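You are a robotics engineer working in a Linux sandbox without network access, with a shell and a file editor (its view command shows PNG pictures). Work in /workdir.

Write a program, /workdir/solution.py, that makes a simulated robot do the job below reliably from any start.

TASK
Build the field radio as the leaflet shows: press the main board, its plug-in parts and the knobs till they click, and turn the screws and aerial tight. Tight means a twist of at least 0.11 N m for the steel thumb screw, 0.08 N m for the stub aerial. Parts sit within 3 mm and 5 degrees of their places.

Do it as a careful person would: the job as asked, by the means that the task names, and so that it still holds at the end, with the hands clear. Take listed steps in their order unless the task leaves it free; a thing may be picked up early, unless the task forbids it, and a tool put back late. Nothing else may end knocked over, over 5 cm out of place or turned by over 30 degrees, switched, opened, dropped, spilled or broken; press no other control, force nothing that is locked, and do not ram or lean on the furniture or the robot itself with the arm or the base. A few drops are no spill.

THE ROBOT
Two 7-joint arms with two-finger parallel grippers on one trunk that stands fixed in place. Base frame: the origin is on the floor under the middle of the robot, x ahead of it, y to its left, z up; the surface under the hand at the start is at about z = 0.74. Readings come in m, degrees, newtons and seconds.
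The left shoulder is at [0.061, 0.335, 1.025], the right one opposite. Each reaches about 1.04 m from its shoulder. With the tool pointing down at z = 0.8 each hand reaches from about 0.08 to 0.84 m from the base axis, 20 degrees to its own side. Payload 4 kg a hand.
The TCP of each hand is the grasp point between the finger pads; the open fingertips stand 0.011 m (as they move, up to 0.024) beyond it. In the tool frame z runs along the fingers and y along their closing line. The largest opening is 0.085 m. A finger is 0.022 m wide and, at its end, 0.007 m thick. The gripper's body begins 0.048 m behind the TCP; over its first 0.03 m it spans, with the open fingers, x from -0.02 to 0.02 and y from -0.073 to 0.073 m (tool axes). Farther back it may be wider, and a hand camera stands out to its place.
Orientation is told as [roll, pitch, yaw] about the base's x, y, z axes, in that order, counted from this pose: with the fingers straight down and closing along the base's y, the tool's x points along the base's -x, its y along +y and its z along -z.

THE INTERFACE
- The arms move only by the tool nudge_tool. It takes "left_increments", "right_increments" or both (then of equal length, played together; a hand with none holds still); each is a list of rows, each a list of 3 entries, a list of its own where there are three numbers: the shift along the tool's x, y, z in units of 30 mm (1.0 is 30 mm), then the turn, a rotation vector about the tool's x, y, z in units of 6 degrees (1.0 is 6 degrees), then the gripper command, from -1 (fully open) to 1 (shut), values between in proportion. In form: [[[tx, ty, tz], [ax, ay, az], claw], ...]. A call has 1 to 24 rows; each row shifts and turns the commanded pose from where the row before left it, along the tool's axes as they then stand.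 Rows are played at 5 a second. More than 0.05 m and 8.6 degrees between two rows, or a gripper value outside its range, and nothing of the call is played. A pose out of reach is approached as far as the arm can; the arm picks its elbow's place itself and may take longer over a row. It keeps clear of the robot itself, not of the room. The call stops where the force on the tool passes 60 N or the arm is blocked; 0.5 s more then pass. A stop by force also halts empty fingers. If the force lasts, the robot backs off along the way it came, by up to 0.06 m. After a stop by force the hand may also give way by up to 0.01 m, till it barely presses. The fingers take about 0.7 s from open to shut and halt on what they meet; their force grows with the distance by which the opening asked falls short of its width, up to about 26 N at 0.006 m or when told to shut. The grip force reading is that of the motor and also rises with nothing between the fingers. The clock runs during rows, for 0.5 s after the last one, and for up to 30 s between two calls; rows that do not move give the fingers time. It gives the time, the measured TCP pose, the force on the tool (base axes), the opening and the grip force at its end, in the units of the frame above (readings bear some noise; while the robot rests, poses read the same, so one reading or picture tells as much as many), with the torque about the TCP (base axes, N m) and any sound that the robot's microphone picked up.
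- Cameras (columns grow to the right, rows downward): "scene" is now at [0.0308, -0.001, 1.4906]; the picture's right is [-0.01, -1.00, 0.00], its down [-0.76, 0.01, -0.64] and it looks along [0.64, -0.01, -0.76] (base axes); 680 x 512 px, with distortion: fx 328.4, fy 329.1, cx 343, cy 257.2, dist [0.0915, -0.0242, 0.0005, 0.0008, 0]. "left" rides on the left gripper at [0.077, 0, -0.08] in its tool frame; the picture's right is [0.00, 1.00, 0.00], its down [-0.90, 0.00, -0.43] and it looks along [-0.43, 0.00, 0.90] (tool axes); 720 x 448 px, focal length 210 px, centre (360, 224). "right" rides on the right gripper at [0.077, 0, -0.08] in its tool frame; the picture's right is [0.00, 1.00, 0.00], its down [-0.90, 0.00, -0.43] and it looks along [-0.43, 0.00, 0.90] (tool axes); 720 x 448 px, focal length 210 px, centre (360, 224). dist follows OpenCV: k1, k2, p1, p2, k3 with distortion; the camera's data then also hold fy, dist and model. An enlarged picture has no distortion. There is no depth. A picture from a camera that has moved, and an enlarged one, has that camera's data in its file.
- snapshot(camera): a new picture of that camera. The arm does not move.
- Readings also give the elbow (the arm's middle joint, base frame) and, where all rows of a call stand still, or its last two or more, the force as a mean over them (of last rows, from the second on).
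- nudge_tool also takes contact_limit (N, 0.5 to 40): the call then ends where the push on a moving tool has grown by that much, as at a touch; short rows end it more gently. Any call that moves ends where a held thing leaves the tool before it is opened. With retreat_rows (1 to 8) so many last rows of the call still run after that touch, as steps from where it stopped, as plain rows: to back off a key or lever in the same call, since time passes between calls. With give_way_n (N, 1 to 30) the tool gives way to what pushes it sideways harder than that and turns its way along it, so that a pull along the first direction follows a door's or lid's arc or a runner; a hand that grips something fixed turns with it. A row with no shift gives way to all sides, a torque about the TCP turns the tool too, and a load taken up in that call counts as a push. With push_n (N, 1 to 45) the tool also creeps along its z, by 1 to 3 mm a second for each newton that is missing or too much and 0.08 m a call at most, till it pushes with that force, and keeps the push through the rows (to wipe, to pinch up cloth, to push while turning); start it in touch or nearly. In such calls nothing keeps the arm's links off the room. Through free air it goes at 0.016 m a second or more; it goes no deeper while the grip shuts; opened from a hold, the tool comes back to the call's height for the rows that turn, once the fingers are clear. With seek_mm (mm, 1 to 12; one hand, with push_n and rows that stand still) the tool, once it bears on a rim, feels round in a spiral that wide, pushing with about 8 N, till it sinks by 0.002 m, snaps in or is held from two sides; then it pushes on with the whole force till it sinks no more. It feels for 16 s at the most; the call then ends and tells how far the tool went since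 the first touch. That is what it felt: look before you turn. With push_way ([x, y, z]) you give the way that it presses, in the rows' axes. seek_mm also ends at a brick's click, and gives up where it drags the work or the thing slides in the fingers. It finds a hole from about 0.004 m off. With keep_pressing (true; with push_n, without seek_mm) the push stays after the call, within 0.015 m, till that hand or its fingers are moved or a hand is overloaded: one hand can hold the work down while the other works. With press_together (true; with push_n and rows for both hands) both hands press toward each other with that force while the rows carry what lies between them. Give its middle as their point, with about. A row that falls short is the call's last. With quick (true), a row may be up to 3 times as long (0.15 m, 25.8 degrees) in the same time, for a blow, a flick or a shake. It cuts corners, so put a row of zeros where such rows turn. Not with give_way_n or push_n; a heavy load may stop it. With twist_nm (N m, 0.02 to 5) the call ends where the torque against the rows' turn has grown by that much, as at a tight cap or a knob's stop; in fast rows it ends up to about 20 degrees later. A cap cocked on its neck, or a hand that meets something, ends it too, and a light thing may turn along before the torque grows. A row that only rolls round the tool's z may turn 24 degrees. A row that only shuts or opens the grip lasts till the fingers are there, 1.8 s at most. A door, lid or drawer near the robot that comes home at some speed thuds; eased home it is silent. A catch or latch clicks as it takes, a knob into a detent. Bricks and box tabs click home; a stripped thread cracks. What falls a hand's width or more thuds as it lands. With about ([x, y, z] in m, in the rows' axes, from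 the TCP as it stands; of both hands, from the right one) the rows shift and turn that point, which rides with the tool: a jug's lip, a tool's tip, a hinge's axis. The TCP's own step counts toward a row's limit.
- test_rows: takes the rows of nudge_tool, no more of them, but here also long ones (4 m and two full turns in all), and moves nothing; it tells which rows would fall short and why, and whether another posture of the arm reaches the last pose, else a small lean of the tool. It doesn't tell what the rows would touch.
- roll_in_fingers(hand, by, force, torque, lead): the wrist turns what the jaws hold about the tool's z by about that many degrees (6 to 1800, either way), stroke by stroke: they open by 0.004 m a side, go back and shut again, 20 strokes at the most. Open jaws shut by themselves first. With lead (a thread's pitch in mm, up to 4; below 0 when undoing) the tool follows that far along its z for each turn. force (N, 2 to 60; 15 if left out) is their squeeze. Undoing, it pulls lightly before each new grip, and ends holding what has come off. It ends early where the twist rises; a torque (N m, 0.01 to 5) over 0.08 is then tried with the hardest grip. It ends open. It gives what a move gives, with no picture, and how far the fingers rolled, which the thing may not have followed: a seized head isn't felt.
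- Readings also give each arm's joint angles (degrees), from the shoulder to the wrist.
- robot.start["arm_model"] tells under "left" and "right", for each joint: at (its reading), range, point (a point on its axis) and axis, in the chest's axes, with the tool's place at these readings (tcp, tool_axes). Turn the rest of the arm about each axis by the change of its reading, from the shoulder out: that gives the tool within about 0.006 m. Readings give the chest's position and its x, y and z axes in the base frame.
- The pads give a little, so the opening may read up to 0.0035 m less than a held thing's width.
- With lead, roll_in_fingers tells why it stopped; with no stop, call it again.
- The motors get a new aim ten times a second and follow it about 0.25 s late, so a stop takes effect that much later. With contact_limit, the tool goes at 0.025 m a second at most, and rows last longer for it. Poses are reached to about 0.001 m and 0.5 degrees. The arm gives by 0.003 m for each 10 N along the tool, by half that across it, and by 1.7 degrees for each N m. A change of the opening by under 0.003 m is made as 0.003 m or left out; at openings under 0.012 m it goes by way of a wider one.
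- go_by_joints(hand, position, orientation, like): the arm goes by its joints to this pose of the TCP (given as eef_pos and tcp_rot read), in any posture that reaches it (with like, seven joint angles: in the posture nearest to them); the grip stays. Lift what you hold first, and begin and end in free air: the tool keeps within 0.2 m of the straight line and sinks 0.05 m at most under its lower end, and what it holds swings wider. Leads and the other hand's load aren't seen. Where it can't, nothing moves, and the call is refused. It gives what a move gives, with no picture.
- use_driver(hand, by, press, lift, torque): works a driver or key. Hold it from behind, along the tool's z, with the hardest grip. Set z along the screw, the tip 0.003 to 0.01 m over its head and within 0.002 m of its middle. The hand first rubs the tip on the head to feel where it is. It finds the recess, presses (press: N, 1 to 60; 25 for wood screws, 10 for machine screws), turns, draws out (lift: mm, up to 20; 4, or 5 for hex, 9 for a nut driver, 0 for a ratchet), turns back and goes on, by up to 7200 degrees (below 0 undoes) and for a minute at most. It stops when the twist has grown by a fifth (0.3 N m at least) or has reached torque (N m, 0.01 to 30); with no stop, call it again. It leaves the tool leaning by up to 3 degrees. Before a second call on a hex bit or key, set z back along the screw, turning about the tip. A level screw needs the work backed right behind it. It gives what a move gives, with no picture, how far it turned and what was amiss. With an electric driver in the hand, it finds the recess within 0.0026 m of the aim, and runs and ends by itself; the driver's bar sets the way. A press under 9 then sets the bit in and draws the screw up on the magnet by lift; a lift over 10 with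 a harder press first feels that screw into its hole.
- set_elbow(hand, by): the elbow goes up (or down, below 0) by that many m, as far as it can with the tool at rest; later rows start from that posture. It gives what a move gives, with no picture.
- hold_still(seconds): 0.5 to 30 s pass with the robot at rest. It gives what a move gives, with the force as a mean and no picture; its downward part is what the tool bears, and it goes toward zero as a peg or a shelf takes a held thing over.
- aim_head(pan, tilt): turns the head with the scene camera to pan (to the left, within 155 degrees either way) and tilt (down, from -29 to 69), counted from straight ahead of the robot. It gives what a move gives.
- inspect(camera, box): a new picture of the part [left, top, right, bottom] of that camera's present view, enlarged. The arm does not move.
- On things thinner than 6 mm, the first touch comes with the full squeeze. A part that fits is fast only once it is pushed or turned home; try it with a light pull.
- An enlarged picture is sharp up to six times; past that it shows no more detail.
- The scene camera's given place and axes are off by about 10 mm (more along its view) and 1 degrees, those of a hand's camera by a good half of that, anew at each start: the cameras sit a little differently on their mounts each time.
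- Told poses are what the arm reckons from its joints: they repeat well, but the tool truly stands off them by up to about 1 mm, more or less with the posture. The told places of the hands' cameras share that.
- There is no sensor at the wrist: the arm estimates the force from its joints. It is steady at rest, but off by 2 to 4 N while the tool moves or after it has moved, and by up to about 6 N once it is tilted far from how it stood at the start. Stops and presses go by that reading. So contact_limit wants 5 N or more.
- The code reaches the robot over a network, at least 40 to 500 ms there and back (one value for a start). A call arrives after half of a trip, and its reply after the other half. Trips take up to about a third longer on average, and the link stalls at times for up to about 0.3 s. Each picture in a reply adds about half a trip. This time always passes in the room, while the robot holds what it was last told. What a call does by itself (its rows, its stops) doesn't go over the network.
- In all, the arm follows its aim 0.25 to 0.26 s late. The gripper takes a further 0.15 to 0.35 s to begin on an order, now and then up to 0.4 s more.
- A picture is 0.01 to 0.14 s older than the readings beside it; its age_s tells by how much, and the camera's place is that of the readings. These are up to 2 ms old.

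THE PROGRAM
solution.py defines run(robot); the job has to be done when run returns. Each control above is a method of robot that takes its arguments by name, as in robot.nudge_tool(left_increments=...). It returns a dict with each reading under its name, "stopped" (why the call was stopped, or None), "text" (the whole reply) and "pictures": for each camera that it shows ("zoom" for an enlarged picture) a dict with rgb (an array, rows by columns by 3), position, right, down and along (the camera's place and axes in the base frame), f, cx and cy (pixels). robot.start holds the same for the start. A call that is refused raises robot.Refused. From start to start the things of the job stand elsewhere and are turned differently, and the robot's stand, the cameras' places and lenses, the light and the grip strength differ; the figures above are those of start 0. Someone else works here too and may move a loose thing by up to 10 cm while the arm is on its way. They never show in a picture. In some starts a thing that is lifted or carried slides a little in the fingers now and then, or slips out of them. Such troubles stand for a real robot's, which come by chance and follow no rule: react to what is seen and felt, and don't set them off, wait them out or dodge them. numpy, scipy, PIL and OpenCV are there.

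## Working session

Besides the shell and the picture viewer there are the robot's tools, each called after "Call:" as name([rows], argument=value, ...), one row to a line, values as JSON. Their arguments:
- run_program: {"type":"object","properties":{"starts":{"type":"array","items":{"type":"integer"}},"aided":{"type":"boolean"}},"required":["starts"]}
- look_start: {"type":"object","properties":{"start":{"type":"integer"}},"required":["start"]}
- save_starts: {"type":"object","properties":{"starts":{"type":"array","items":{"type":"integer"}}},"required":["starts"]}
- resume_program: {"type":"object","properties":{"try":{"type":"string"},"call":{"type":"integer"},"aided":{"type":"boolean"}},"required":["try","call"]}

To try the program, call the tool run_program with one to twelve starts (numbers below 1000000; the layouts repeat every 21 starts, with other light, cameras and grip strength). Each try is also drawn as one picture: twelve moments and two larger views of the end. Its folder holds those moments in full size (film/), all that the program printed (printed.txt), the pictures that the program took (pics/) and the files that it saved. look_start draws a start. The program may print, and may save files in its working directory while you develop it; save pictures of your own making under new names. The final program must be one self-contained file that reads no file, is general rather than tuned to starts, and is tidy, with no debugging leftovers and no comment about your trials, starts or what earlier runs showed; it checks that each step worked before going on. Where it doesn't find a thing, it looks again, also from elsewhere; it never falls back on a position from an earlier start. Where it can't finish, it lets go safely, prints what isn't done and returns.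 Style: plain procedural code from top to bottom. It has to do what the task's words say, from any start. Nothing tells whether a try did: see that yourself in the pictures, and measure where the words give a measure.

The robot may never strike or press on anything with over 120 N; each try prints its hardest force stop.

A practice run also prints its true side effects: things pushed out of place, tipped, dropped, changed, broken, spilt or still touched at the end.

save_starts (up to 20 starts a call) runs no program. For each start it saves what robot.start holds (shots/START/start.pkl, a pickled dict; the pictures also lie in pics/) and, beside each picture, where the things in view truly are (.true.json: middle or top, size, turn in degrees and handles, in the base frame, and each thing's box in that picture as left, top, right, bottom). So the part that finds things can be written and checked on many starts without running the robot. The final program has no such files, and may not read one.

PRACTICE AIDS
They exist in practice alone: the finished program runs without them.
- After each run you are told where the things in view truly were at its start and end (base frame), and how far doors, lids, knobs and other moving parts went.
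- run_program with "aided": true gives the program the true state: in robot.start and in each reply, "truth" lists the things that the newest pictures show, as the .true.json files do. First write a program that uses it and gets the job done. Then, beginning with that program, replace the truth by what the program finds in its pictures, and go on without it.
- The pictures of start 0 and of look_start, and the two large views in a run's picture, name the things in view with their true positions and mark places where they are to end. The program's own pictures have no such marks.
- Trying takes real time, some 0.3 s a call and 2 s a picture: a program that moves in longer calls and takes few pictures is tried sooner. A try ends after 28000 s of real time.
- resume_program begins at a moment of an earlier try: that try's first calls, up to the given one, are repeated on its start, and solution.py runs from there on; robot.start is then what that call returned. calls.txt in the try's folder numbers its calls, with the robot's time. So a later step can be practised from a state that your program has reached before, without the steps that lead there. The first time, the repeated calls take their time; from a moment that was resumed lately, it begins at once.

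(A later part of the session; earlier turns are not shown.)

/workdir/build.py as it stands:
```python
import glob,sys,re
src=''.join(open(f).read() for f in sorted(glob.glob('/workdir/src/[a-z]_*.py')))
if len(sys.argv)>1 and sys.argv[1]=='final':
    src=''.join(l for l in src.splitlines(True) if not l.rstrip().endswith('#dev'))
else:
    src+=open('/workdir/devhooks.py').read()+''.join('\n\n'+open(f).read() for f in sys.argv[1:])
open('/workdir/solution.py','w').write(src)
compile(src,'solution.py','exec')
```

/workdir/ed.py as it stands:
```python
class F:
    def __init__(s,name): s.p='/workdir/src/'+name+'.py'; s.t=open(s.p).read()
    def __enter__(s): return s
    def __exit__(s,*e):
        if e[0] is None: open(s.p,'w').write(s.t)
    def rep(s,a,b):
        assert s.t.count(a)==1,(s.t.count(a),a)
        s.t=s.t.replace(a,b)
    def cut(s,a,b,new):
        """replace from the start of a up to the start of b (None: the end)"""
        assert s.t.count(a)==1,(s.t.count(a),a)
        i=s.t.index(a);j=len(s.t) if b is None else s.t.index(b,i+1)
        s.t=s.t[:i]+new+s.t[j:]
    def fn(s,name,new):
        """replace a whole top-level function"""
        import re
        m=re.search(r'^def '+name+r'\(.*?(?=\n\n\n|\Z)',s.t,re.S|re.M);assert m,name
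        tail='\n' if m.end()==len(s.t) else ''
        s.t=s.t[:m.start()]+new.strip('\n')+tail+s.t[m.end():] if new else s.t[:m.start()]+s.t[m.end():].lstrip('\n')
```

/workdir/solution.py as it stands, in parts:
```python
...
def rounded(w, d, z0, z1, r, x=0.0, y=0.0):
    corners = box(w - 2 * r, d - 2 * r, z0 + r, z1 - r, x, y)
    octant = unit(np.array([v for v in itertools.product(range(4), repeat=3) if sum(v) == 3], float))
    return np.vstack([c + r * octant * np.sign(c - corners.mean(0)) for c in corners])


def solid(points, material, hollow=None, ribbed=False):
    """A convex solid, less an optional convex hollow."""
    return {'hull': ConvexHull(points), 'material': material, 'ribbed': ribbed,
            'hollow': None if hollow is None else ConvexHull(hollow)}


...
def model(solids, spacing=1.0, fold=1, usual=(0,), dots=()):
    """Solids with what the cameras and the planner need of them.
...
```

```bash
cd /workdir && python build.py final && wc solution.py && python -c "import solution" && grep -n "DEV\|log(\|keep(\|checkpoint\|versus\|dbg\|#dev\|truth\|pickle\|open(" solution.py; sed -n 1,400p solution.py
```

```text
  2501  15704 120279 solution.py
514:    level = np.log(rgb + np.float32(12))
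541:    tint, brightness = unbent(tints(rgb) - cast), np.log((rgb.mean(2) + 12) / (around + 12))
555:        maps.append(np.log((likeness(name) + mirrored * other) / (other + 0.2) + 1e-6).clip(-1.5, 1.5))
638:    level = np.log(cv2.GaussianBlur(image.mean(2), (0, 0), 0.55 * scale) + 30)
646:    level = np.log(cv2.GaussianBlur(image, (0, 0), 0.6) + 30)
1960:        gold = np.log(view['image'] + 12) @ np.float32((0, 1.5, -1))
import functools
import itertools
import re

import cv2
import numpy as np
from scipy.optimize import least_squares
from scipy.spatial import ConvexHull
from scipy.spatial.transform import Rotation

cv2.setNumThreads(1)


# ---------------------------------------------------------------- poses (4 x 4, mm and degrees)

X, Y, Z = np.eye(3)
ROUND = 24


def unit(v):
    return np.asarray(v) / np.maximum(np.linalg.norm(v, axis=-1, keepdims=True), 1e-12)


def pose(position=(0, 0, 0), axes=np.eye(3)):
    """A pose, or a stack of them."""
    T = np.zeros(np.broadcast_shapes(np.shape(position)[:-1], np.shape(axes)[:-2]) + (4, 4))
    T[..., :3, :3] = axes
    T[..., :3, 3] = position
    T[..., 3, 3] = 1
    return T


def shift(x=0.0, y=0.0, z=0.0):
    return pose((x, y, z))


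def turn(rotvec):
    return pose(axes=Rotation.from_rotvec(rotvec, degrees=True).as_matrix())


def inverse(T):
    back = np.swapaxes(T[..., :3, :3], -1, -2)
    return pose(-(back @ T[..., :3, 3:])[..., 0], back)


def apply(T, points):
    points = np.asarray(points, float)
    return points @ np.swapaxes(T[..., :3, :3], -1, -2) + (T[..., None, :3, 3] if T.ndim > 2 and points.ndim > 1 else T[..., :3, 3])


def rotvec_of(T):
    return Rotation.from_matrix(T[..., :3, :3]).as_rotvec(degrees=True)


def angle_between(a, b):
    return np.degrees(np.arccos(np.clip(np.sum(unit(a) * unit(b), -1), -1, 1)))


def swing(a, b):
    """The shortest rotation that takes direction a to direction b."""
    axis = np.cross(a, b) + 1e-9 * np.cross(a, (0.8, 0.6, 0.1))
    return turn(unit(axis) * np.asarray(angle_between(a, b))[..., None])


def about(T, point):
    """T carried out about a point instead of the origin."""
    return pose(point) @ T @ pose(-np.asarray(point))


def step_of(six):
    return pose(six[:3]) @ turn(six[3:])


def gap(A, B):
    """Distance and angle between two poses."""
    return np.linalg.norm(A[..., :3, 3] - B[..., :3, 3], axis=-1), np.linalg.norm(rotvec_of(inverse(A) @ B), axis=-1)


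def spin(degrees):
    return turn(np.multiply.outer(degrees, Z))


def wrapped(degrees):
    return (degrees + 180) % 360 - 180


# ---------------------------------------------------------------- solids and models

def prism(outline, z0, z1):
    return np.array([(x, y, z) for z in (z0, z1) for x, y in outline])


def box(w, d, z0, z1, x=0.0, y=0.0):
    return prism([(x + i * w / 2, y + j * d / 2) for i in (-1, 1) for j in (-1, 1)], z0, z1)


def wedge(near, far, d, z0, z1, x=0.0):
    """A trapezoid prism, as the keyed plugs and sockets are."""
    return prism([(x + i * w / 2, y) for i in (-1, 1) for w, y in ((near, -d / 2), (far, d / 2))], z0, z1)


def lathe(profile, x=0.0, y=0.0, sides=32):
    """A turned shape from (diameter, height) pairs."""
    a = np.arange(sides) * 2 * np.pi / sides
    return np.vstack([np.c_[x + d / 2 * np.cos(a), y + d / 2 * np.sin(a), np.full(sides, z)] for d, z in profile])


def rod(d, z0, z1, x=0.0, y=0.0, sides=32):
    return lathe([(d, z0), (d, z1)], x, y, sides)


def rounded(w, d, z0, z1, r, x=0.0, y=0.0):
    corners = box(w - 2 * r, d - 2 * r, z0 + r, z1 - r, x, y)
    octant = unit(np.array([v for v in itertools.product(range(4), repeat=3) if sum(v) == 3], float))
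    return np.vstack([c + r * octant * np.sign(c - corners.mean(0)) for c in corners])


def solid(points, material, hollow=None, ribbed=False):
    """A convex solid, less an optional convex hollow."""
    return {'hull': ConvexHull(points), 'material': material, 'ribbed': ribbed,
            'hollow': None if hollow is None else ConvexHull(hollow)}


def carried(s, T):
    """A solid moved to a pose."""
    return solid(apply(T, s['hull'].points), s['material'], s['hollow'] and apply(T, s['hollow'].points), s['ribbed'])


def planes_of(hull):
    return hull.equations[np.unique(hull.equations.round(4) + 0.0, axis=0, return_index=True)[1]]


def edge_samples(hull, spacing):
    """Points along a hull's edges, each with its tangent and the normals of its two faces."""
    segments = []
    for i, (corners, neighbours) in enumerate(zip(hull.simplices, hull.neighbors)):
        for k, j in enumerate(neighbours):
            if j > i and hull.equations[i, :3] @ hull.equations[j, :3] < 0.9999:
                segments.append([*hull.points[np.delete(corners, k)], hull.equations[i, :3], hull.equations[j, :3]])
    a, b, n1, n2 = np.array(segments).transpose(1, 0, 2)
    length = np.linalg.norm(b - a, axis=1)
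    ends = np.cumsum(length)
    s = np.arange(spacing / 2, ends[-1], spacing)
    i = np.searchsorted(ends, s)
    return np.stack([b[i] + (a - b)[i] * ((ends[i] - s) / length[i])[:, None], unit(b - a)[i], n1[i], n2[i]], 1)


def face_samples(hull, spacing):
    """Points spread evenly over a hull's faces, each with its normal."""
    a, b, c = hull.points[hull.simplices].transpose(1, 0, 2)
    ends = np.cumsum(np.linalg.norm(np.cross(b - a, c - a), axis=1) / 2)
    s = np.arange(spacing ** 2 / 2, ends[-1], spacing ** 2)
    i = np.searchsorted(ends, s)
    u, v = (np.arange(len(s))[:, None] * [0.754878, 0.569840] % 1).T
    u, v = np.where(u + v > 1, [1 - u, 1 - v], [u, v])
    return np.stack([a[i] + (b - a)[i] * u[:, None] + (c - a)[i] * v[:, None], hull.equations[i, :3]], 1)


def model(solids, spacing=1.0, fold=1, usual=(0,), dots=()):
    """Solids with what the cameras and the planner need of them.

    fold is how often the shape repeats about z; usual lists the tilts at which it likes to lie; dots are small marks on its top.
    """
    edges, faces, materials, ribbed, edge_owner, shapes = [], [], [], [], [], []
    for k, s in enumerate(solids):
        outer = planes_of(s['hull'])
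        inner = None if s['hollow'] is None else planes_of(s['hollow'])
        shapes.append((outer, inner, s['hull'].points.mean(0), np.ptp(s['hull'].points, axis=0)))
        e, f = edge_samples(s['hull'], spacing), face_samples(s['hull'], 2 * spacing)
        if inner is not None:
            e = np.vstack([e, edge_samples(s['hollow'], spacing) * np.array([1, 1, -1, -1])[:, None]])
            walls = face_samples(s['hollow'], 2 * spacing) * np.array([1, -1])[:, None]
            walls = walls[depth_in(outer, walls[:, 0]) > 0.05]
            f = np.vstack([f[depth_in(inner, f[:, 0]) < -0.05], walls])
        for other in solids[k + 1:]:
            if other['hollow'] is None:
                f = f[depth_in(planes_of(other['hull']), f[:, 0] + 0.03 * f[:, 1]) < 0]
        edges.append(e)
        faces.append(f)
        edge_owner += [k] * len(e)
        materials += [s['material']] * len(f)
        ribbed.extend(s['ribbed'] & (np.abs(f[:, 1, 2]) < 0.1) & (depth_in(outer, f[:, 0]) < 0.1))
    corners = np.vstack([s['hull'].points for s in solids])
    edges = np.vstack(edges)
    return {'solids': solids, 'shapes': shapes, 'spacing': spacing, 'edges': edges, 'edge_owner': np.array(edge_owner),
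            'smooth': np.sum(edges[:, 2] * edges[:, 3], 1) > 0.75, 'faces': np.vstack(faces),
            'materials': np.array(materials), 'ribbed': np.array(ribbed), 'usual': np.array(usual),
            'dots': np.reshape(dots, (-1, 3)), 'corners': corners[ConvexHull(corners).vertices],
            'middle': (corners.min(0) + corners.max(0)) / 2, 'size': np.ptp(corners, axis=0), 'fold': fold, 'aspects': {}}


def depth_in(planes, points):
    return -(points @ planes[:, :3].T + planes[:, 3]).max(1)


def inside(m, points, grow):
    """Which points lie in a model's solids."""
    return np.any([(depth_in(outer, points) > -grow) & (inner is None or depth_in(inner, points) < grow)
                   for outer, inner, _, _ in m['shapes']], 0)


def crossing(planes, points, eye, grow):
    """From where to where the lines from the points to the eye run inside a convex shape."""
    a = points @ planes[:, :3].T + (planes[:, 3] - grow)
    b = planes[:, :3] @ eye + (planes[:, 3] - grow)
    t = a / (a - b + 1e-12)
    return np.where(a > b, t, 0).max(1).clip(0), np.where(a <= b, t, 1).min(1).clip(max=1)


def hidden_by(m, points, eye, grow=-0.08):
    """Which points the model hides from the eye; all in the model's frame."""
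    hidden = np.zeros(len(points), bool)
    rays = unit(points - eye)
    for outer, inner, middle, size in m['shapes']:
        off = np.linalg.norm(np.cross(middle - eye, rays), axis=1)
        i = np.flatnonzero(~hidden & (off < 0.75 * np.linalg.norm(size) + grow))
        if len(i):
            t0, t1 = crossing(outer, points[i], eye, grow)
            blocked = t0 < t1
            if inner is not None:
                h0, h1 = crossing(inner, points[i], eye, -grow)
                blocked &= (h0 > t0) | (h1 < t1)
            hidden[i] = blocked
    return hidden


def visible_edges(m, eye):
    point, _, n1, n2 = m['edges'].transpose(1, 0, 2)
    a, b = np.sum(n1 * (eye - point), 1) > 0, np.sum(n2 * (eye - point), 1) > 0
    seen = np.where(m['smooth'], a != b, a | b)
    seen[seen] = ~hidden_by(m, point[seen], eye)
    return seen


def visible_faces(m, eye):
    point, normal = m['faces'].transpose(1, 0, 2)
    facing = np.sum(normal * unit(eye - point), 1).clip(0)
    seen = np.flatnonzero(facing > 0)
    facing[seen[hidden_by(m, point[seen], eye)]] = 0
    return facing


# ---------------------------------------------------------------- the radio's parts (mm; x to the right, y to the back)

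CORNERS = [(-100, 50), (100, 50), (-100, -50), (100, -50)]
SHAFTS = [(-58, -38), (-8, -38), (42, -38)]
BOARD_HOLES = [(-74, -23), (-74, 23), (74, -23), (74, 23)]
BOARD_AT = (-12, 10)
BAY_AT = (87, 0)
STUD_AT = (82, 8)
BAR_HOLES = (-90, -30, 30, 90)


def case_solids():
    solids = [solid(box(220, 120, 0, 36), 'olive', box(214, 114, 3, 36)),
              solid(box(31.4, 53.4, 3, 11, *BAY_AT), 'black', box(27.4, 49.4, 3, 11, *BAY_AT))]
    solids += [solid(rod(14, 3, 36, x, y), 'olive', rod(6.4, 20, 36, x, y)) for x, y in CORNERS]
    for x, y in np.sign(CORNERS):
        solids += [solid(box(8, 30, 0, 13, 114.3 * x, 53.3 * y), 'wood'), solid(box(22, 8, 0, 13, 99 * x, 64.3 * y), 'wood')]
    for x, y in SHAFTS:
        solids += [solid(rod(15.2, 3, 21, x, y), 'metal'), solid(lathe([(6, 21), (6, 50), (4.4, 51)], x, y), 'metal')]
    for x, y in BOARD_HOLES:
        x, y = x + BOARD_AT[0], y + BOARD_AT[1]
        solids += [solid(rod(7.2, 3, 9, x, y), 'metal'), solid(lathe([(3.7, 9), (3.7, 14), (1.7, 15)], x, y), 'metal')]
    return solids


def board_solids():
    top = 1.6
    solids = [solid(box(160, 56, 0, top), 'green'),
              solid(box(34.4, 44.4, top, 5.5, -52, 0), 'metal', box(30.6, 40.6, top, 5.5, -52, 0)),
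              solid(wedge(21, 13, 11.7, top, 9.6, -52), 'red', wedge(15.5, 10.5, 7.5, top, 9.6, -52)),
              solid(wedge(23.5, 16.5, 12.7, top, 9.6, -18), 'blue', wedge(18.3, 13.7, 8.5, top, 9.6, -18)),
              solid(box(11.7, 17.7, top, 9.6, 5), 'grey', box(7.5, 13.5, top, 9.6, 5)),
              solid(box(11.7, 11.7, top, 9.6, 25), 'black', box(7.5, 7.5, top, 9.6, 25)),
              solid(wedge(31, 22, 11.7, top, 9.6, 56), 'purple', wedge(25.5, 19.5, 7.5, top, 9.6, 56))]
    return solids + [solid(rod(4.5, top - 0.05, top, x, y), 'hole') for x, y in BOARD_HOLES]


def lid_solids():
    top = 7
    solids = [solid(box(220, 120, 4, top), 'olive', box(34, 22, 4, top, 44, 10)),
              solid(rounded(85, 12.2, 25.5, 37, 2.5, -21, 10), 'black'),
              solid(apply(shift(*STUD_AT) @ spin(30), rod(13.4, top, 10, sides=6)), 'brass'), solid(rod(6, 10, 17, *STUD_AT), 'metal')]
    solids += [solid(rod(9, top, 25, x, 10), 'olive') for x in (-56, 14)]
    solids += [solid(rod(7, top - 0.05, top, x, y), 'hole') for x, y in CORNERS]
    return solids + [solid(rod(9, top - 0.05, top, x, y), 'hole') for x, y in SHAFTS]


def plug(near, far, d):
    return solid(np.vstack([wedge(near - 1.3, far - 1.3, d - 1.3, 0, 0), wedge(near, far, d, 1, 7)]), 'black')


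def holder(w, d):
    return model([solid(box(w + 10, d + 10, 0, 12), 'black', box(w + 2, d + 2, 0, 12))], fold=2)


MODELS = {
    'mat': model([solid(box(860, 340, -12, 0), 'mat')], 6),
    'bar': model([solid(box(200, 20, 0, 12), 'black')] + [solid(rod(7, 11.95, 12, x), 'hole') for x in BAR_HOLES], 1.5, 2),
    'tuner holder': holder(15, 7),
    'processor holder': holder(18, 8),
    'display holder': holder(25, 7),
    'crystal holder': holder(7, 13),
    'buzzer holder': holder(7, 7),
    'case': model(case_solids(), 2.5),
    'board': model(board_solids(), 1.5),
    'lid': model(lid_solids(), 2.5),
    'tuner': model([plug(15, 10, 7), solid(box(21, 30, 7, 8.6), 'red'),
                    solid(box(14.7, 18, 8.6, 15.6), 'metal')],
                   dots=[(1.2, 12.7, 8.6), (6.3, 12.7, 8.6), (-8.1, 12.6, 8.6), (8.1, 10.8, 8.6), (-8.1, 10.6, 8.6)]),
    'processor': model([plug(18, 13, 8), solid(box(24, 40, 7, 8.6), 'blue'),
                        solid(box(16, 16, 8.6, 11, 0, 8), 'black'), solid(box(18, 9, 8.6, 16.6, 0, -12), 'black')]),
    'display': model([plug(25, 19, 7), solid(box(38, 28, 7, 8.6), 'purple'),
                      solid(box(34, 22, 8.6, 17.6), 'black'), solid(box(29, 15, 17.6, 17.8), 'screen')],
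                     dots=[(2, 11.8, 8.6), (16.4, -11.9, 8.6)]),
    'crystal': model([plug(7, 7, 13), solid(rounded(13, 21, 7, 16, 2), 'metal')], fold=2, usual=(70, 90)),
    'buzzer': model([plug(7, 7, 7), solid(lathe([(15, 7), (15, 17.4), (14, 18)]), 'black'),
                     solid(rod(2.8, 18, 18.1), 'brass')], fold=4, usual=(0, 90, 180), dots=[(0, 0, 18.1)]),
    'battery': model([solid(rounded(26, 48, 0, 18, 2.5), 'orange'), solid(rounded(26.1, 16.3 + 5, -0.05, 18.05, 2.5).clip((-99, -8.15, -99), (99, 8.15, 99)), 'black')], fold=2, usual=(0, 90)),
    'shield': model([solid(box(30, 40, 0, 21), 'metal', box(28, 38, 0, 20))], fold=2,
                    dots=[(x, y, 21) for x in (-8, 0, 8) for y in (-12, -4, 4, 12)]),
    'screw': model([solid(lathe([(4, 0), (6, 1), (6, 9)]), 'steel'), solid(rod(11.6, 9, 15), 'steel'),
                    solid(lathe([(18.8, 15), (20, 15.6), (20, 24.4), (18.8, 25)]), 'steel', ribbed=True)], fold=ROUND, usual=(0, 65, 90)),
    'knob': model([solid(lathe([(22.3, 0.1), (22.3, 15), (19, 17)]), 'black', rod(8, 0.1, 12), True),
                   solid(rod(22.3, 0, 0.1), 'steel', rod(8, 0, 0.1)), solid(rod(15.2, 17, 17.1), 'metal')], fold=ROUND, usual=(0, 90, 180)),
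    'aerial': model([solid(rod(15, 0, 11.5), 'brass'), solid(lathe([(14, 11.5), (14, 45), (9, 92), (7, 95)]), 'black')], 1.5, ROUND),
}

# A thin mast could slip between the points by which the hand is checked for collisions, so it gets a wider berth.
BULK = {**MODELS, 'aerial': model([solid(lathe([(15, 0), (15, 20), (30, 55), (30, 99)]), 'black')], 5)}


# ---------------------------------------------------------------- the gripper (tool frame)

def fingertip(opening):
    """How far the fingertips stand beyond the TCP."""
    return np.sqrt(57.5 ** 2 - (opening / 2 - 5.5) ** 2) - 33.1


def slab(half_width, outline, side=1):
    """A plate of the finger linkage, from its (y, z) outline."""
    return np.array([(x, side * y, z) for x in (-half_width, half_width) for y, z in outline])


def pad_solids(opening):
    tip = fingertip(opening)
    outline = [(side * x, tip - z) for side in (-1, 1) for x, z in ((11, 37.5), (11, 5), (10.3, 2.5), (8.5, 0.7), (6, 0))]
    return [solid(np.array([(x, side * (opening / 2 + y), z) for x, z in outline for y in layer]), material)
            for side in (-1, 1) for layer, material in (((0, 1.5), 'black'), ((1.5, 7), 'grey'))]


def finger_solids(opening):
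    y, z = opening / 2, fingertip(opening)
    crank = np.radians(45.6 * (1 - opening / 85) - 7)
    cy, cz = 30.6 + 31.7 * np.cos(crank), -83.5 + 31.7 * np.sin(crank)
    back = [(y + 7, z - 5), (y + 11, z - 5), (y + 13.5, z - 10), (y + 14, z - 38), (y + 7, z - 38)]
    knuckle = [(y + 1, z - 46), (y + 3, z - 39), (y + 13, z - 38), (y + 15, z - 45), (20, -82), (6, -78)]
    link = [(y + 12, z - 34), (y + 28, z - 44), (y + 33, z - 51), (cy + 7, cz), (cy, cz - 7), (25, -90)]
    return [solid(slab(half, outline, side), 'black') for side in (-1, 1)
            for half, outline in ((7.5, back), (19.5, knuckle), (16, link))]


def body_solids():
    return [solid(box(60, 50, -80, -62), 'black'), solid(rod(78, -150, -72, sides=16), 'black'),
            solid(rod(94, -355, -145, sides=16), 'white'), solid(box(34, 30, -114, -78, 84), 'black'),
            solid(box(50, 14, -125, -95, 55), 'black'), solid(box(30, 36, -132, -83, -47), 'black'),
            solid(box(50, 94, -205, -140, 62), 'white')]


@functools.cache
def gripper_points(opening):
    """Points on the fingers' ends (closely set) and on the rest of the hand, for collision checks."""
    def skin(solids, spacing):
        return np.vstack([s['hull'].points for s in solids] + [edge_samples(s['hull'], spacing)[:, 0] for s in solids]
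                         + [face_samples(s['hull'], 1.5 * spacing)[:, 0] for s in solids])

    def thinned(points, cell):
        return points[np.unique(np.round(points / cell), axis=0, return_index=True)[1]]

    fingers = finger_solids(opening)
    near = thinned(skin(pad_solids(opening) + fingers[::3], 2.5), 1.5)
    far = thinned(skin(fingers[1::3] + fingers[2::3], 7), 6)
    return near[near[:, 2] > fingertip(opening) - 30], np.vstack([far, thinned(skin(body_solids(), 14), 10)])


# ---------------------------------------------------------------- fitting models to pictures

def project(view, points):
    p = apply(inverse(view['pose']), points)
    return view['centre'] + view['f'] * p[..., :2] / np.maximum(p[..., 2:], 1)


def in_picture(view, uv, margin=0):
    h, w = view['image'].shape[:2]
    return (uv[..., 0] >= margin) & (uv[..., 0] < w - 1 - margin) & (uv[..., 1] >= margin) & (uv[..., 1] < h - 1 - margin)


def shown(view, uv):
    """Which of these pixels lie in the picture and are not masked."""
```

```bash
cd /workdir && python - <<'E'
from ed import F
with F('b_models') as f:
    f.rep("""    'battery': model([solid(rounded(26, 48, 0, 18, 2.5), 'orange'), solid(rounded(26.1, 16.3 + 5, -0.05, 18.05, 2.5).clip((-99, -8.15, -99), (99, 8.15, 99)), 'black')], fold=2, usual=(0, 90)),""",
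"""    'battery': model([solid(rounded(26, 48, 0, 18, 2.5), 'orange'),
                      solid(rounded(26.1, 21.3, -0.05, 18.05, 2.5).clip((-99, -8.15, -99), (99, 8.15, 99)), 'black')], fold=2, usual=(0, 90)),""")
E
python build.py final && awk 'length>150{print FILENAME": "FNR": "length}' solution.py; cat src/e_robot.py
```

```text
# ---------------------------------------------------------------- the arms

HANDS = ('left', 'right')
DOWN = turn((0, 180, 0))
SIDE = {'left': 1, 'right': -1}
SHOULDER = {'left': np.array([60, 330, 1025]), 'right': np.array([60, -330, 1025])}
UPPER_ARM, FOREARM, WRIST = 420.8, 314.3, 309.5
REACH, ROLL = 730, 152
PARKED = {'left': np.array([400, 520, 1020]), 'right': np.array([400, -520, 1020])}
MOUNT = shift(77, 0, -80) @ turn((0, -25.48, 0)) @ spin(90)


class Trouble(Exception):
    """A step did not work out; it may be tried again."""


def call(job, name, **arguments):
    try:
        reply = getattr(job['robot'], name)(**arguments)
    except job['robot'].Refused as refusal:
        raise Trouble(f'{name} was refused: {refusal}') from None
    trace(job, name, arguments, reply) #dev
    for sound in re.findall('snap|click|pop', reply['text'].partition('heard:')[2].partition('\n')[0]):
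        job['click'] = sound != 'pop'
    if 'left_eef_pos' in reply:
        take_readings(job, reply)
    return reply


def take_readings(job, reply):
    job['now'] = reply
    for hand in HANDS:
        axes = Rotation.from_euler('xyz', reply[f'{hand}_tcp_rot'], degrees=True).as_matrix()
        job['tool'][hand] = pose(1000 * np.array(reply[f'{hand}_eef_pos']), axes) @ DOWN


def tool_of(job, hand):
    return job['tool'][hand]


def joints_of(job, hand):
    return job['now'][f'{hand}_joint angles']


def opening_of(job, hand):
    return 1000 * job['now'][f'{hand}_gripper_width']


def lean_of(T):
    """How far the tool is tilted from pointing down."""
    return angle_between(T[..., :3, 2], -Z)


def arm_of(hand, T):
    """From the shoulder to the middle of the wrist."""
    return T[..., :3, 3] - WRIST * T[..., :3, 2] - SHOULDER[hand]


def forearm_of(hand, T):
    """With the elbow up: the way the forearm points, and the way its underside faces."""
    arm = arm_of(hand, T)
    length = np.linalg.norm(arm, axis=-1, keepdims=True)
    slope = np.arccos(np.clip((length ** 2 + FOREARM ** 2 - UPPER_ARM ** 2) / (2 * length * FOREARM), -1, 1))
    ahead = unit(arm)
    up = unit(Z - ahead * ahead[..., 2:])
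    return np.cos(slope) * ahead - np.sin(slope) * up, -np.sin(slope) * ahead - np.cos(slope) * up


def roll_of(hand, T):
    """About what the last joint reads at a tool pose."""
    forearm = forearm_of(hand, T)[0]
    across, along = np.sum(forearm * T[..., :3, 1], -1), np.sum(forearm * T[..., :3, 0], -1)
    return -SIDE[hand] * np.degrees(np.arctan2(across, along))


def in_reach(hand, T, spare=0.0):
    """Whether the arm gets to a pose without overstretching and without its wrist flipping over."""
    arm, (forearm, underside), pointing = arm_of(hand, T), forearm_of(hand, T), T[..., :3, 2]
    return ((np.linalg.norm(arm, axis=-1) < REACH - spare) & (arm[..., 0] > 150) & (np.abs(roll_of(hand, T)) < ROLL)
            & (angle_between(forearm, pointing) < 108) & (angle_between(underside, pointing) < 76))


def drawn_in(hand, T):
    """Poses moved toward the shoulder where they are out of reach."""
    arm = arm_of(hand, T)
    excess = np.linalg.norm(arm[..., :2], axis=-1) - np.sqrt(REACH ** 2 - arm[..., 2] ** 2)
    return pose(-unit(arm * (1, 1, 0)) * excess.clip(0)[..., None]) @ T


def straight(A, B, step=48.0, angle=8.4):
    """Evenly spaced poses from A (left out) to B."""
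    distance, turned = gap(A, B)
    count = max(1, int(np.ceil(max(distance / step, turned / angle))))
    s = np.arange(1, count + 1)[:, None] / count
    return pose(A[:3, 3] + s * (B[:3, 3] - A[:3, 3]), (A @ turn(s * rotvec_of(inverse(A) @ B)))[:, :3, :3])


def rows_of(job, hand, path):
    poses = np.concatenate([[tool_of(job, hand)], path])
    steps = inverse(poses[:-1]) @ poses[1:]
    return [[(move / 30).tolist(), (rotvec / 6).tolist(), job['claw'][hand]]
            for move, rotvec in zip(steps[:, :3, 3], rotvec_of(steps))]


def check_hold(job, hand):
    if job['held'][hand] and ('left the tool' in str(job['now']['stopped']) or opening_of(job, hand) < 3):
        (thing, held), job['held'][hand] = job['held'][hand], None
        lose(thing, apply(tool_of(job, hand) @ held, thing['model']['middle']))
        raise Trouble(f"the {thing['kind']} slipped out of the fingers")


def play(job, hand, path, **options):
    rows = rows_of(job, hand, path)
    for i in range(0, len(rows), 24):
        reply = call(job, 'nudge_tool', **{f'{hand}_increments': rows[i:i + 24]}, **options)
        check_hold(job, hand)
        if reply['stopped']:
            break
    return reply


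def move(job, hand, B, step=48.0, **options):
    return play(job, hand, straight(tool_of(job, hand), B, step), **options)


def stay(job, hand, rows=1, **options):
    return play(job, hand, [tool_of(job, hand)] * rows, **options)


def set_claw(job, hand, opening):
    job['claw'][hand] = float(np.clip(1 - opening / 42.5, -1, 1))


def grip(job, hand, opening):
    set_claw(job, hand, opening)
    return stay(job, hand)


def feasible(job, hand, path):
    picks = np.unique(np.linspace(0, len(path) - 1, 24).round().astype(int))
    return 'every row' in call(job, 'test_rows', **{f'{hand}_increments': rows_of(job, hand, path[picks])})['text']


def passage(hand, A, B, tilts, yaws):
    """A way from A to B that moves the wrist in a line; the tool comes upright on it as far as it must for the wrist not to flip over."""
    s = np.linspace(0, 1, 61)[:, None]
    wrists = (1 - s) * apply(A, -WRIST * Z) + s * apply(B, -WRIST * Z)
    for power in (1, 1.5, 2.5, 5):
        axes = (turn((1 - s) ** power * tilts[0] + s ** power * tilts[1]) @ spin(np.linspace(*yaws, len(s))) @ DOWN)[:, :3, :3]
        way = pose(np.c_[(wrists + WRIST * axes[:, :, 2])[:, :2], (1 - s) * A[2, 3] + s * B[2, 3]], axes)
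        slack = angle_between(forearm_of(hand, way)[1], axes[:, :, 2])
        if slack.max() <= max(78, slack[0], slack[-1]):
            break
    return way


def passages(job, hand, A, B):
    """Ways from A to B, one for each sense of turning; the likelier comes first."""
    tilts = [rotvec_of(swing(-Z, T[:3, 2])) for T in (A, B)]
    first, last = (rotvec_of(turn(-tilt) @ T @ DOWN)[2] for tilt, T in zip(tilts, (A, B)))
    short = wrapped(last - first)
    ways = [passage(hand, A, B, tilts, (first, first + sweep)) for sweep in (short, short - np.copysign(360, short))]
    rolls = [np.unwrap(roll_of(hand, way), period=360) for way in ways]
    return [ways[i] for i in np.argsort([abs(roll[-1] - roll[0] + joints_of(job, hand)[6]) for roll in rolls])]


def headroom(job, hand, tools):
    """How far the hand and its load stay above everything at these poses."""
    points = np.vstack([p[::3] for p in gripper_points(round(max(opening_of(job, hand), 42.5 * (1 - job['claw'][hand]))))])
    if job['held'][hand]:
        thing, held = job['held'][hand]
        points = np.vstack([points, apply(held, thing['model']['edges'][::5, 0])])
    return clearance(job['padded relief'], apply(tools, points))


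def lifted_clear(job, hand, way):
    """A way raised so that the hand and its load pass over everything."""
    heights = way[:, 2, 3] + np.maximum(0, 15 - headroom(job, hand, way))
    heights = np.minimum(np.maximum.accumulate(heights), np.maximum.accumulate(heights[::-1])[::-1])
    raised = way.copy()
    raised[:, 2, 3] = heights
    return np.concatenate([straight(way[0], raised[0], 4), raised[1:], straight(raised[-1], way[-1], 4)])


def paced(A, path):
    """As few poses of a path as the limits of a row allow."""
    poses = np.concatenate([[A], path])
    distance, angle = gap(poses[:-1], poses[1:])
    bends = angle_between(*(np.diff(poses[i:len(poses) - 1 + i, :3, 3], axis=0) + 1e-6 for i in (0, 1)))
    corners = np.r_[(bends > 35) & (np.minimum(distance[:-1], distance[1:]) > 1), True]
    kept, last = [], A
    for i, T in enumerate(path):
        if corners[i] or np.any(np.greater(gap(last, path[i + 1]), (48, 8.4))):
            kept.extend(straight(last, T))
            last = T
    return np.array(kept)


def travel(job, hand, B):
    """Takes the tool to a pose, over whatever lies between."""
    B = drawn_in(hand, B)
    for _ in range(3):
        A = tool_of(job, hand)
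        for way in passages(job, hand, A, B) * (joints_of(job, hand)[5] > 0):
            path = paced(A, drawn_in(hand, lifted_clear(job, hand, way)))
            if len(path) < 4 or feasible(job, hand, path):
                play(job, hand, path)
                break
        else:
            change_posture(job, hand, B)
        if np.all(np.less(gap(tool_of(job, hand), B), (15, 3))):
            return raise_elbow(job, hand)
    job['beyond'][hand].append(B)
    raise Trouble(f'the {hand} arm did not get where it should')


def raise_elbow(job, hand):
    T = tool_of(job, hand)
    sag = (apply(T, -WRIST * Z) - FOREARM * forearm_of(hand, T)[0])[2] - 1000 * job['now'][f'{hand}_elbow'][2]
    if sag > 30:
        call(job, 'set_elbow', hand=hand, by=float(sag - 10) / 1000)
        check_hold(job, hand)


def change_posture(job, hand, B):
    """Goes by the joints, well above the bench, where rows alone cannot; a flipped wrist is turned back while it is nearly straight."""
    A, B = drawn_in(hand, np.array([shift(z=max(0, 1270 - apply(T, -WRIST * Z)[2])) @ T for T in (tool_of(job, hand), B)]))
    move(job, hand, A)
    like = [*job['robot'].start[f'{hand}_joint angles'][:6], float(roll_of(hand, B))]
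    if joints_of(job, hand)[5] <= 0:
        wrist = apply(A, -WRIST * Z)
        bend = rotvec_of(swing(A[:3, 2], unit(wrist - 1000 * np.array(job['now'][f'{hand}_elbow']))))
        play(job, hand, about(turn(np.linspace(0, 1, 16)[1:, None] * (bend - 10 * unit(bend))), wrist) @ A)
        A = tool_of(job, hand)
        B = about(swing(A[:3, 2], unit(forearm_of(hand, A)[0] + 0.35 * forearm_of(hand, A)[1])), wrist) @ A
        like = [*joints_of(job, hand)[:4], 0, 20, float(roll_of(hand, B))]
    call(job, 'go_by_joints', hand=hand, position=(B[:3, 3] / 1000).tolist(), like=like,
         orientation=Rotation.from_matrix((B @ DOWN)[:3, :3]).as_euler('xyz', degrees=True).tolist())
    check_hold(job, hand)


def park(job, hand):
    if np.linalg.norm(tool_of(job, hand)[:3, 3] - PARKED[hand]) > 30:
        poses = pose(PARKED[hand]) @ spin(np.arange(0, 360, 10)) @ DOWN
        travel(job, hand, poses[np.abs(roll_of(hand, poses) - np.clip(joints_of(job, hand)[6], -90, 90)).argmin()])


def take_turn(job, hand):
    """Gets the other arm out of the way."""
    park(job, HANDS[1 - HANDS.index(hand)])


# ---------------------------------------------------------------- the hand cameras

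def camera_pose(picture):
    u, _, vt = np.linalg.svd(np.stack([picture['right'], picture['down'], picture['along']], 1))
    return pose(1000 * np.array(picture['position']), u @ vt)


def told_mount(tool, camera):
    """Where on the hand a camera is told to be; that may be a little farther along its view than the usual place."""
    ahead = (camera - tool @ MOUNT)[2, 3] / camera[2, 2]
    return MOUNT @ shift(z=ahead * (abs(ahead) > 1.5))


def wide_view(job, hand, T):
    """The geometry of the hand camera's whole picture with the tool at T."""
    lens = job['lens'][hand]
    return {'pose': T @ MOUNT @ lens['error'], 'f': lens['f'], 'centre': lens['centre']}


def view_of(job, hand, shot, point):
    """A picture of what lies round a point, made ready for searching and fitting.

    The camera's told place gives the tool's pose more steadily than a move's reply does, but for a constant offset.
    """
    lens = job['lens'][hand]
    tool = camera_pose(shot) @ inverse(lens['told mount'])
    lens['offsets'].append(tool[:3, 3] - tool_of(job, hand)[:3, 3])
    job['tool'][hand] = tool = pose(-np.median(lens['offsets'], axis=0)) @ tool
    view = {'hand': hand, 'tool': tool, 'pose': tool @ MOUNT @ lens['error'], 'f': shot['f'], 'cast': lens['cast'],
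            'centre': np.array([shot['cx'], shot['cy']]) - 0.5, 'rgb': shot['rgb'], 'opening': opening_of(job, hand),
            'image': cv2.GaussianBlur(shot['rgb'].astype(np.float32), (0, 0), 0.8), 'load': job['held'][hand]}
    view['scale'] = scale_at(view, point)
    view['around'] = surroundings(view['rgb'], view['scale'])
    mask_fingers(view)
    return view


def mask_fingers(view):
    view['mask'] = np.zeros(view['rgb'].shape[:2], np.uint8)
    blank(view, pad_solids(view['opening']) + finger_solids(view['opening']), view['tool'], view['f'] / 120)


def picture(job, hand, points):
    """A view enlarged as far as it can be with all these points in it."""
    size = job['lens'][hand]['size']
    uv = project(wide_view(job, hand, tool_of(job, hand)), points)
    half = size / 2 * np.clip((np.ptp(uv, axis=0) / size).max(), 1 / 6, 1)
    middle = np.clip((uv.min(0) + uv.max(0)) / 2, half, size - half)
    corners = [int(c) for c in np.r_[middle - half, middle + half].round()]
    return view_of(job, hand, call(job, 'inspect', camera=hand, box=corners)['pictures']['zoom'], points.mean(0))


TILTS = [np.zeros(3)] + [tilt * apply(spin(way), X) for tilt in (15, 30, 45, 60) for way in range(0, 360, 45)]
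ATTITUDES = np.array([turn(tilt) @ spin(yaw) @ DOWN for tilt in TILTS for yaw in range(0, 360, 30)])


def look_pose(job, hand, eye, points, roll):
    """The handiest tool pose that puts the camera at the eye and shows the points ahead of the fingers, and its cost."""
    T = pose(eye - apply(ATTITUDES, MOUNT[:3, 3])) @ ATTITUDES
    seen = apply(inverse(T @ MOUNT), points)
    across, down = np.moveaxis(seen[..., :2] / np.maximum(seen[..., 2:], 1), -1, 0)
    shown = (np.abs(across).max(1) < 1.3) & (down.min(1) > -1.0) & (down.max(1) < 0.45)
    cost = np.abs(roll_of(hand, T) - roll) / 60 + lean_of(T) / 40 + 2 * np.hypot(across.mean(1), down.mean(1))
    hand_points = np.vstack([p[::3] for p in gripper_points(85)])
    for i in sorted(np.flatnonzero(shown & in_reach(hand, T, 3)), key=cost.__getitem__):
        if clearance(job['padded relief'], apply(T[i], hand_points)) > 15:
            return T[i], cost[i]
    return None, np.inf


def look(job, hand, eyes, points, roll=None):
    """A view of the points from the best of the (eye, cost) pairs, or None where the hand gets to none."""
    roll = joints_of(job, hand)[6] if roll is None else roll
    options = [(*look_pose(job, hand, eye, points, roll), extra) for eye, extra in eyes]
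    T = min(options, key=lambda option: option[1] + option[2])[0]
    if T is None:
        return None
    take_turn(job, hand)
    set_claw(job, hand, 85)
    travel(job, hand, T)
    return picture(job, hand, points)


def forget_setbacks(job):
    """Empties the lists of poses that a hand should avoid and of places where nothing could be put down."""
    job['beyond'], job['spoilt'] = {hand: [] for hand in HANDS}, []


def new_job(robot):
    job = {'robot': robot, 'tool': {}, 'claw': dict.fromkeys(HANDS, -1.0), 'held': dict.fromkeys(HANDS), 'lens': {},
           'things': [], 'at work': None, 'click': False, 'reviewed': [], 'searches': 0, 'vain searches': 0, 'mistaken': [],
           'ground': np.full(PLAN_SIZE, TABLE + 140, np.float32)}
    forget_setbacks(job)
    take_readings(job, robot.start)
    update_relief(job)
    for hand in HANDS:
        first = robot.start['pictures'][hand]
        job['lens'][hand] = {'told mount': told_mount(tool_of(job, hand), camera_pose(first)), 'error': pose(), 'offsets': [],
                             'f': first['f'], 'centre': np.array([first['cx'], first['cy']]), 'size': np.array(first['rgb'].shape[1::-1])}
        job['lens'][hand]['cast'] = mat_tint(first['rgb'], wide_view(job, hand, tool_of(job, hand)))
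    return job
```

```bash
cd /workdir && cp solution.py final_v1.txt
```

```text
(no output)
```

Call:
run_program(starts=[20,2101,2105,2110])

```text
start 20: the program ran to its end; ended at 2257 s after 862 calls; force stops 1, the hardest at 60 N; side effects: none; picture: runs/026_start20/film.png
truly, at the start (base frame, m): orange battery middle [0.543, 0.27, 0.761], turned 83.0 degrees; radio lid middle [0.77, 0.4, 0.78], turned -90.0 degrees; green main board middle [0.645, 0.395, 0.771], turned -90.0 degrees; red tuner module middle [0.71, -0.075, 0.76], turned -38.0 degrees; blue processor module middle [0.809, 0.031, 0.76], turned 5.0 degrees; purple display module middle [0.545, -0.308, 0.761], turned 84.0 degrees; silver crystal middle [0.752, -0.204, 0.758], turned -50.0 degrees; black buzzer middle [0.835, -0.18, 0.761], turned -27.0 degrees; tin shield middle [0.837, -0.282, 0.762], turned -48.0 degrees; steel thumb screw middle [0.546, -0.009, 0.762], turned 109.0 degrees; steel thumb screw middle [0.587, -0.159, 0.762], turned -12.0 degrees; steel thumb screw middle [0.517, 0.032, 0.762], turned -163.0 degrees; steel thumb screw middle [0.677, -0.217, 0.762], turned -52.0 degrees; black radio knob middle [0.596, -0.005, 0.761], turned -81.0 degrees; black radio knob middle [0.535, -0.136, 0.761], turned -108.0 degrees; black radio knob middle [0.713, -0.281, 0.761], turned 174.0 degrees
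truly, at the end (base frame, m): orange battery middle [0.705, 0.032, 0.765], turned 90.0 degrees; radio lid middle [0.704, 0.119, 0.802], turned -90.0 degrees; green main board middle [0.715, 0.131, 0.767], turned -90.0 degrees; red tuner module middle [0.715, 0.183, 0.773], turned -88.0 degrees; blue processor module middle [0.715, 0.15, 0.774], turned -90.0 degrees; purple display module middle [0.715, 0.076, 0.774], turned -90.0 degrees; silver crystal middle [0.715, 0.126, 0.773], turned -90.0 degrees; black buzzer middle [0.715, 0.106, 0.774], turned -90.0 degrees; tin shield middle [0.715, 0.183, 0.775], turned 90.0 degrees; steel thumb screw middle [0.655, 0.219, 0.794], turned -125.0 degrees; steel thumb screw middle [0.755, 0.019, 0.794], turned -80.0 degrees; steel thumb screw middle [0.755, 0.219, 0.794], turned -33.0 degrees; steel thumb screw middle [0.655, 0.019, 0.794], turned -166.0 degrees; black radio knob middle [0.667, 0.177, 0.802], turned -68.0 degrees; black radio knob middle [0.667, 0.127, 0.802], turned -98.0 degrees; black radio knob middle [0.667, 0.077, 0.802], turned 102.0 degrees
Trouble: the fingers missed the crystal.
Trouble: the crystal is not where it was.
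Trouble: the buzzer slipped out of the fingers.
The radio is built.

start 2101: the program ran to its end; ended at 2157 s after 676 calls; force stops 0; side effects: none; picture: runs/026_start2101/film.png
truly, at the start (base frame, m): orange battery middle [0.583, 0.332, 0.761], turned 176.0 degrees; radio lid middle [0.77, 0.3, 0.78], turned -90.0 degrees; green main board middle [0.645, 0.295, 0.771], turned -90.0 degrees; red tuner module middle [0.556, -0.058, 0.76], turned -25.0 degrees; blue processor module middle [0.811, -0.093, 0.76], turned -125.0 degrees; purple display module middle [0.841, -0.329, 0.761], turned 127.0 degrees; silver crystal middle [0.543, 0.024, 0.758], turned -172.0 degrees; tin shield middle [0.506, -0.314, 0.759], turned -77.0 degrees; steel thumb screw middle [0.567, -0.165, 0.767], turned -90.0 degrees; steel thumb screw middle [0.519, -0.204, 0.762], turned 143.0 degrees; steel thumb screw middle [0.731, -0.387, 0.762], turned 86.0 degrees; steel thumb screw middle [0.587, -0.28, 0.764], turned -21.0 degrees; black radio knob middle [0.613, -0.183, 0.761], turned -58.0 degrees; black radio knob middle [0.593, -0.105, 0.761], turned -19.0 degrees; black radio knob middle [0.717, -0.17, 0.761], turned 162.0 degrees; stub aerial middle [0.68, -0.36, 0.799], turned -90.0 degrees
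truly, at the end (base frame, m): orange battery middle [0.705, -0.069, 0.765], turned -90.0 degrees; radio lid middle [0.705, 0.019, 0.802], turned -90.0 degrees; green main board middle [0.715, 0.031, 0.767], turned -90.0 degrees; red tuner module middle [0.715, 0.083, 0.773], turned -91.0 degrees; blue processor module middle [0.715, 0.049, 0.774], turned -89.0 degrees; purple display module middle [0.715, -0.025, 0.774], turned -90.0 degrees; silver crystal middle [0.715, 0.026, 0.773], turned -90.0 degrees; black buzzer middle [0.715, 0.006, 0.774], turned 1.0 degrees; tin shield middle [0.715, 0.083, 0.775], turned -90.0 degrees; steel thumb screw middle [0.755, 0.119, 0.794], turned 24.0 degrees; steel thumb screw middle [0.755, -0.081, 0.794], turned 22.0 degrees; steel thumb screw middle [0.655, -0.081, 0.794], turned 177.0 degrees; steel thumb screw middle [0.655, 0.119, 0.794], turned -66.0 degrees; black radio knob middle [0.667, 0.027, 0.802], turned -47.0 degrees; black radio knob middle [0.667, 0.077, 0.802], turned -13.0 degrees; black radio knob middle [0.667, -0.023, 0.802], turned 170.0 degrees
The radio is built.

start 2105: the program ran to its end; ended at 2020 s after 723 calls; force stops 0; side effects: none; picture: runs/026_start2105/film.png
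truly, at the start (base frame, m): orange battery middle [0.568, 0.398, 0.761], turned 138.0 degrees; radio lid middle [0.77, 0.4, 0.78], turned -90.0 degrees; green main board middle [0.645, 0.395, 0.771], turned -90.0 degrees; red tuner module middle [0.806, 0.051, 0.76], turned -120.0 degrees; blue processor module middle [0.804, 0.151, 0.76], turned 124.0 degrees; purple display module middle [0.636, -0.272, 0.761], turned -24.0 degrees; silver crystal middle [0.501, -0.186, 0.749], turned 146.0 degrees; black buzzer middle [0.696, -0.225, 0.761], turned -31.0 degrees; tin shield middle [0.835, -0.261, 0.762], turned -134.0 degrees; steel thumb screw middle [0.513, -0.04, 0.762], turned 154.0 degrees; steel thumb screw middle [0.559, -0.006, 0.762], turned -23.0 degrees; steel thumb screw middle [0.586, 0.088, 0.762], turned -86.0 degrees; steel thumb screw middle [0.716, -0.319, 0.753], turned -101.0 degrees; black radio knob middle [0.635, -0.135, 0.761], turned -159.0 degrees; black radio knob middle [0.591, -0.125, 0.761], turned 127.0 degrees; black radio knob middle [0.76, -0.123, 0.761], turned 106.0 degrees
truly, at the end (base frame, m): orange battery middle [0.705, 0.031, 0.765], turned 90.0 degrees; radio lid middle [0.705, 0.119, 0.802], turned -90.0 degrees; green main board middle [0.715, 0.131, 0.767], turned -90.0 degrees; red tuner module middle [0.715, 0.183, 0.773], turned -90.0 degrees; blue processor module middle [0.715, 0.149, 0.774], turned -90.0 degrees; purple display module middle [0.715, 0.075, 0.774], turned -90.0 degrees; black buzzer middle [0.715, 0.106, 0.774], turned -178.0 degrees; tin shield middle [0.715, 0.183, 0.775], turned -90.0 degrees; steel thumb screw middle [0.755, 0.219, 0.794], turned 51.0 degrees; steel thumb screw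 middle [0.655, 0.219, 0.794], turned -106.0 degrees; steel thumb screw middle [0.655, 0.019, 0.794], turned -51.0 degrees; steel thumb screw middle [0.755, 0.019, 0.794], turned -154.0 degrees; black radio knob middle [0.667, 0.077, 0.802], turned -151.0 degrees; black radio knob middle [0.667, 0.177, 0.802], turned 115.0 degrees; black radio knob middle [0.667, 0.127, 0.802], turned 119.0 degrees; stub aerial middle [0.712, 0.037, 0.842], turned -71.0 degrees
The radio is built.

start 2110: the program ran to its end; ended at 1984 s after 741 calls; force stops 0; side effects: none; picture: runs/026_start2110/film.png
truly, at the start (base frame, m): orange battery middle [0.516, 0.374, 0.761], turned 132.0 degrees; radio lid middle [0.77, 0.5, 0.78], turned -90.0 degrees; green main board middle [0.645, 0.495, 0.771], turned -90.0 degrees; red tuner module middle [0.497, -0.073, 0.748], turned 92.0 degrees; blue processor module middle [0.684, -0.078, 0.76], turned -63.0 degrees; purple display module middle [0.784, 0.054, 0.761], turned 28.0 degrees; silver crystal middle [0.732, 0.076, 0.758], turned 142.0 degrees; black buzzer middle [0.599, -0.147, 0.761], turned 52.0 degrees; tin shield middle [0.711, -0.217, 0.76], turned -30.0 degrees; steel thumb screw middle [0.527, 0.0, 0.762], turned 135.0 degrees; steel thumb screw middle [0.6, 0.091, 0.762], turned -87.0 degrees; steel thumb screw middle [0.664, -0.02, 0.762], turned 116.0 degrees; steel thumb screw middle [0.827, -0.193, 0.762], turned -9.0 degrees; black radio knob middle [0.659, 0.057, 0.761], turned 43.0 degrees; black radio knob middle [0.609, -0.047, 0.761], turned 29.0 degrees; black radio knob middle [0.781, -0.223, 0.749], turned 117.0 degrees
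truly, at the end (base frame, m): orange battery middle [0.706, 0.132, 0.765], turned 90.0 degrees; radio lid middle [0.706, 0.219, 0.802], turned -90.0 degrees; red tuner module middle [0.716, 0.284, 0.773], turned -91.0 degrees; blue processor module middle [0.716, 0.25, 0.774], turned -89.0 degrees; purple display module middle [0.715, 0.176, 0.774], turned -90.0 degrees; silver crystal middle [0.715, 0.227, 0.773], turned -89.0 degrees; steel thumb screw middle [0.656, 0.32, 0.794], turned -140.0 degrees; steel thumb screw middle [0.655, 0.12, 0.794], turned -22.0 degrees; steel thumb screw middle [0.756, 0.319, 0.794], turned 57.0 degrees; steel thumb screw middle [0.755, 0.119, 0.794], turned 3.0 degrees; black radio knob middle [0.667, 0.178, 0.802], turned 58.0 degrees; black radio knob middle [0.667, 0.228, 0.802], turned -12.0 degrees; black radio knob middle [0.668, 0.278, 0.802], turned 72.0 degrees; stub aerial middle [0.713, 0.137, 0.842], turned -79.0 degrees
The radio is built.
```

```bash
cd /workdir && ls runs/026_start20 && head -30 runs/026_start20/calls.txt && grep -n -i "force\b\|stop" runs/026_start20/calls.txt | head
```

```text
calls.txt
film
film.png
pics
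printed.txt
solution.py
1 3.5 s test_rows
2 7.3 s nudge_tool
3 7.4 s test_rows
4 9.6 s nudge_tool
5 9.7 s inspect
6 9.9 s test_rows
7 14.5 s nudge_tool
8 14.6 s inspect
9 14.7 s inspect
10 14.9 s test_rows
11 18.0 s nudge_tool
12 18.1 s inspect
13 24.5 s snapshot
14 24.7 s test_rows
15 27.0 s nudge_tool
16 27.1 s inspect
17 27.2 s inspect
18 27.4 s test_rows
19 29.5 s nudge_tool
20 29.6 s inspect
21 29.8 s inspect
22 29.9 s test_rows
23 31.3 s nudge_tool
24 31.4 s inspect
25 31.6 s inspect
26 31.7 s test_rows
27 34.9 s nudge_tool
28 35.0 s inspect
29 35.1 s inspect
30 35.2 s test_rows
```

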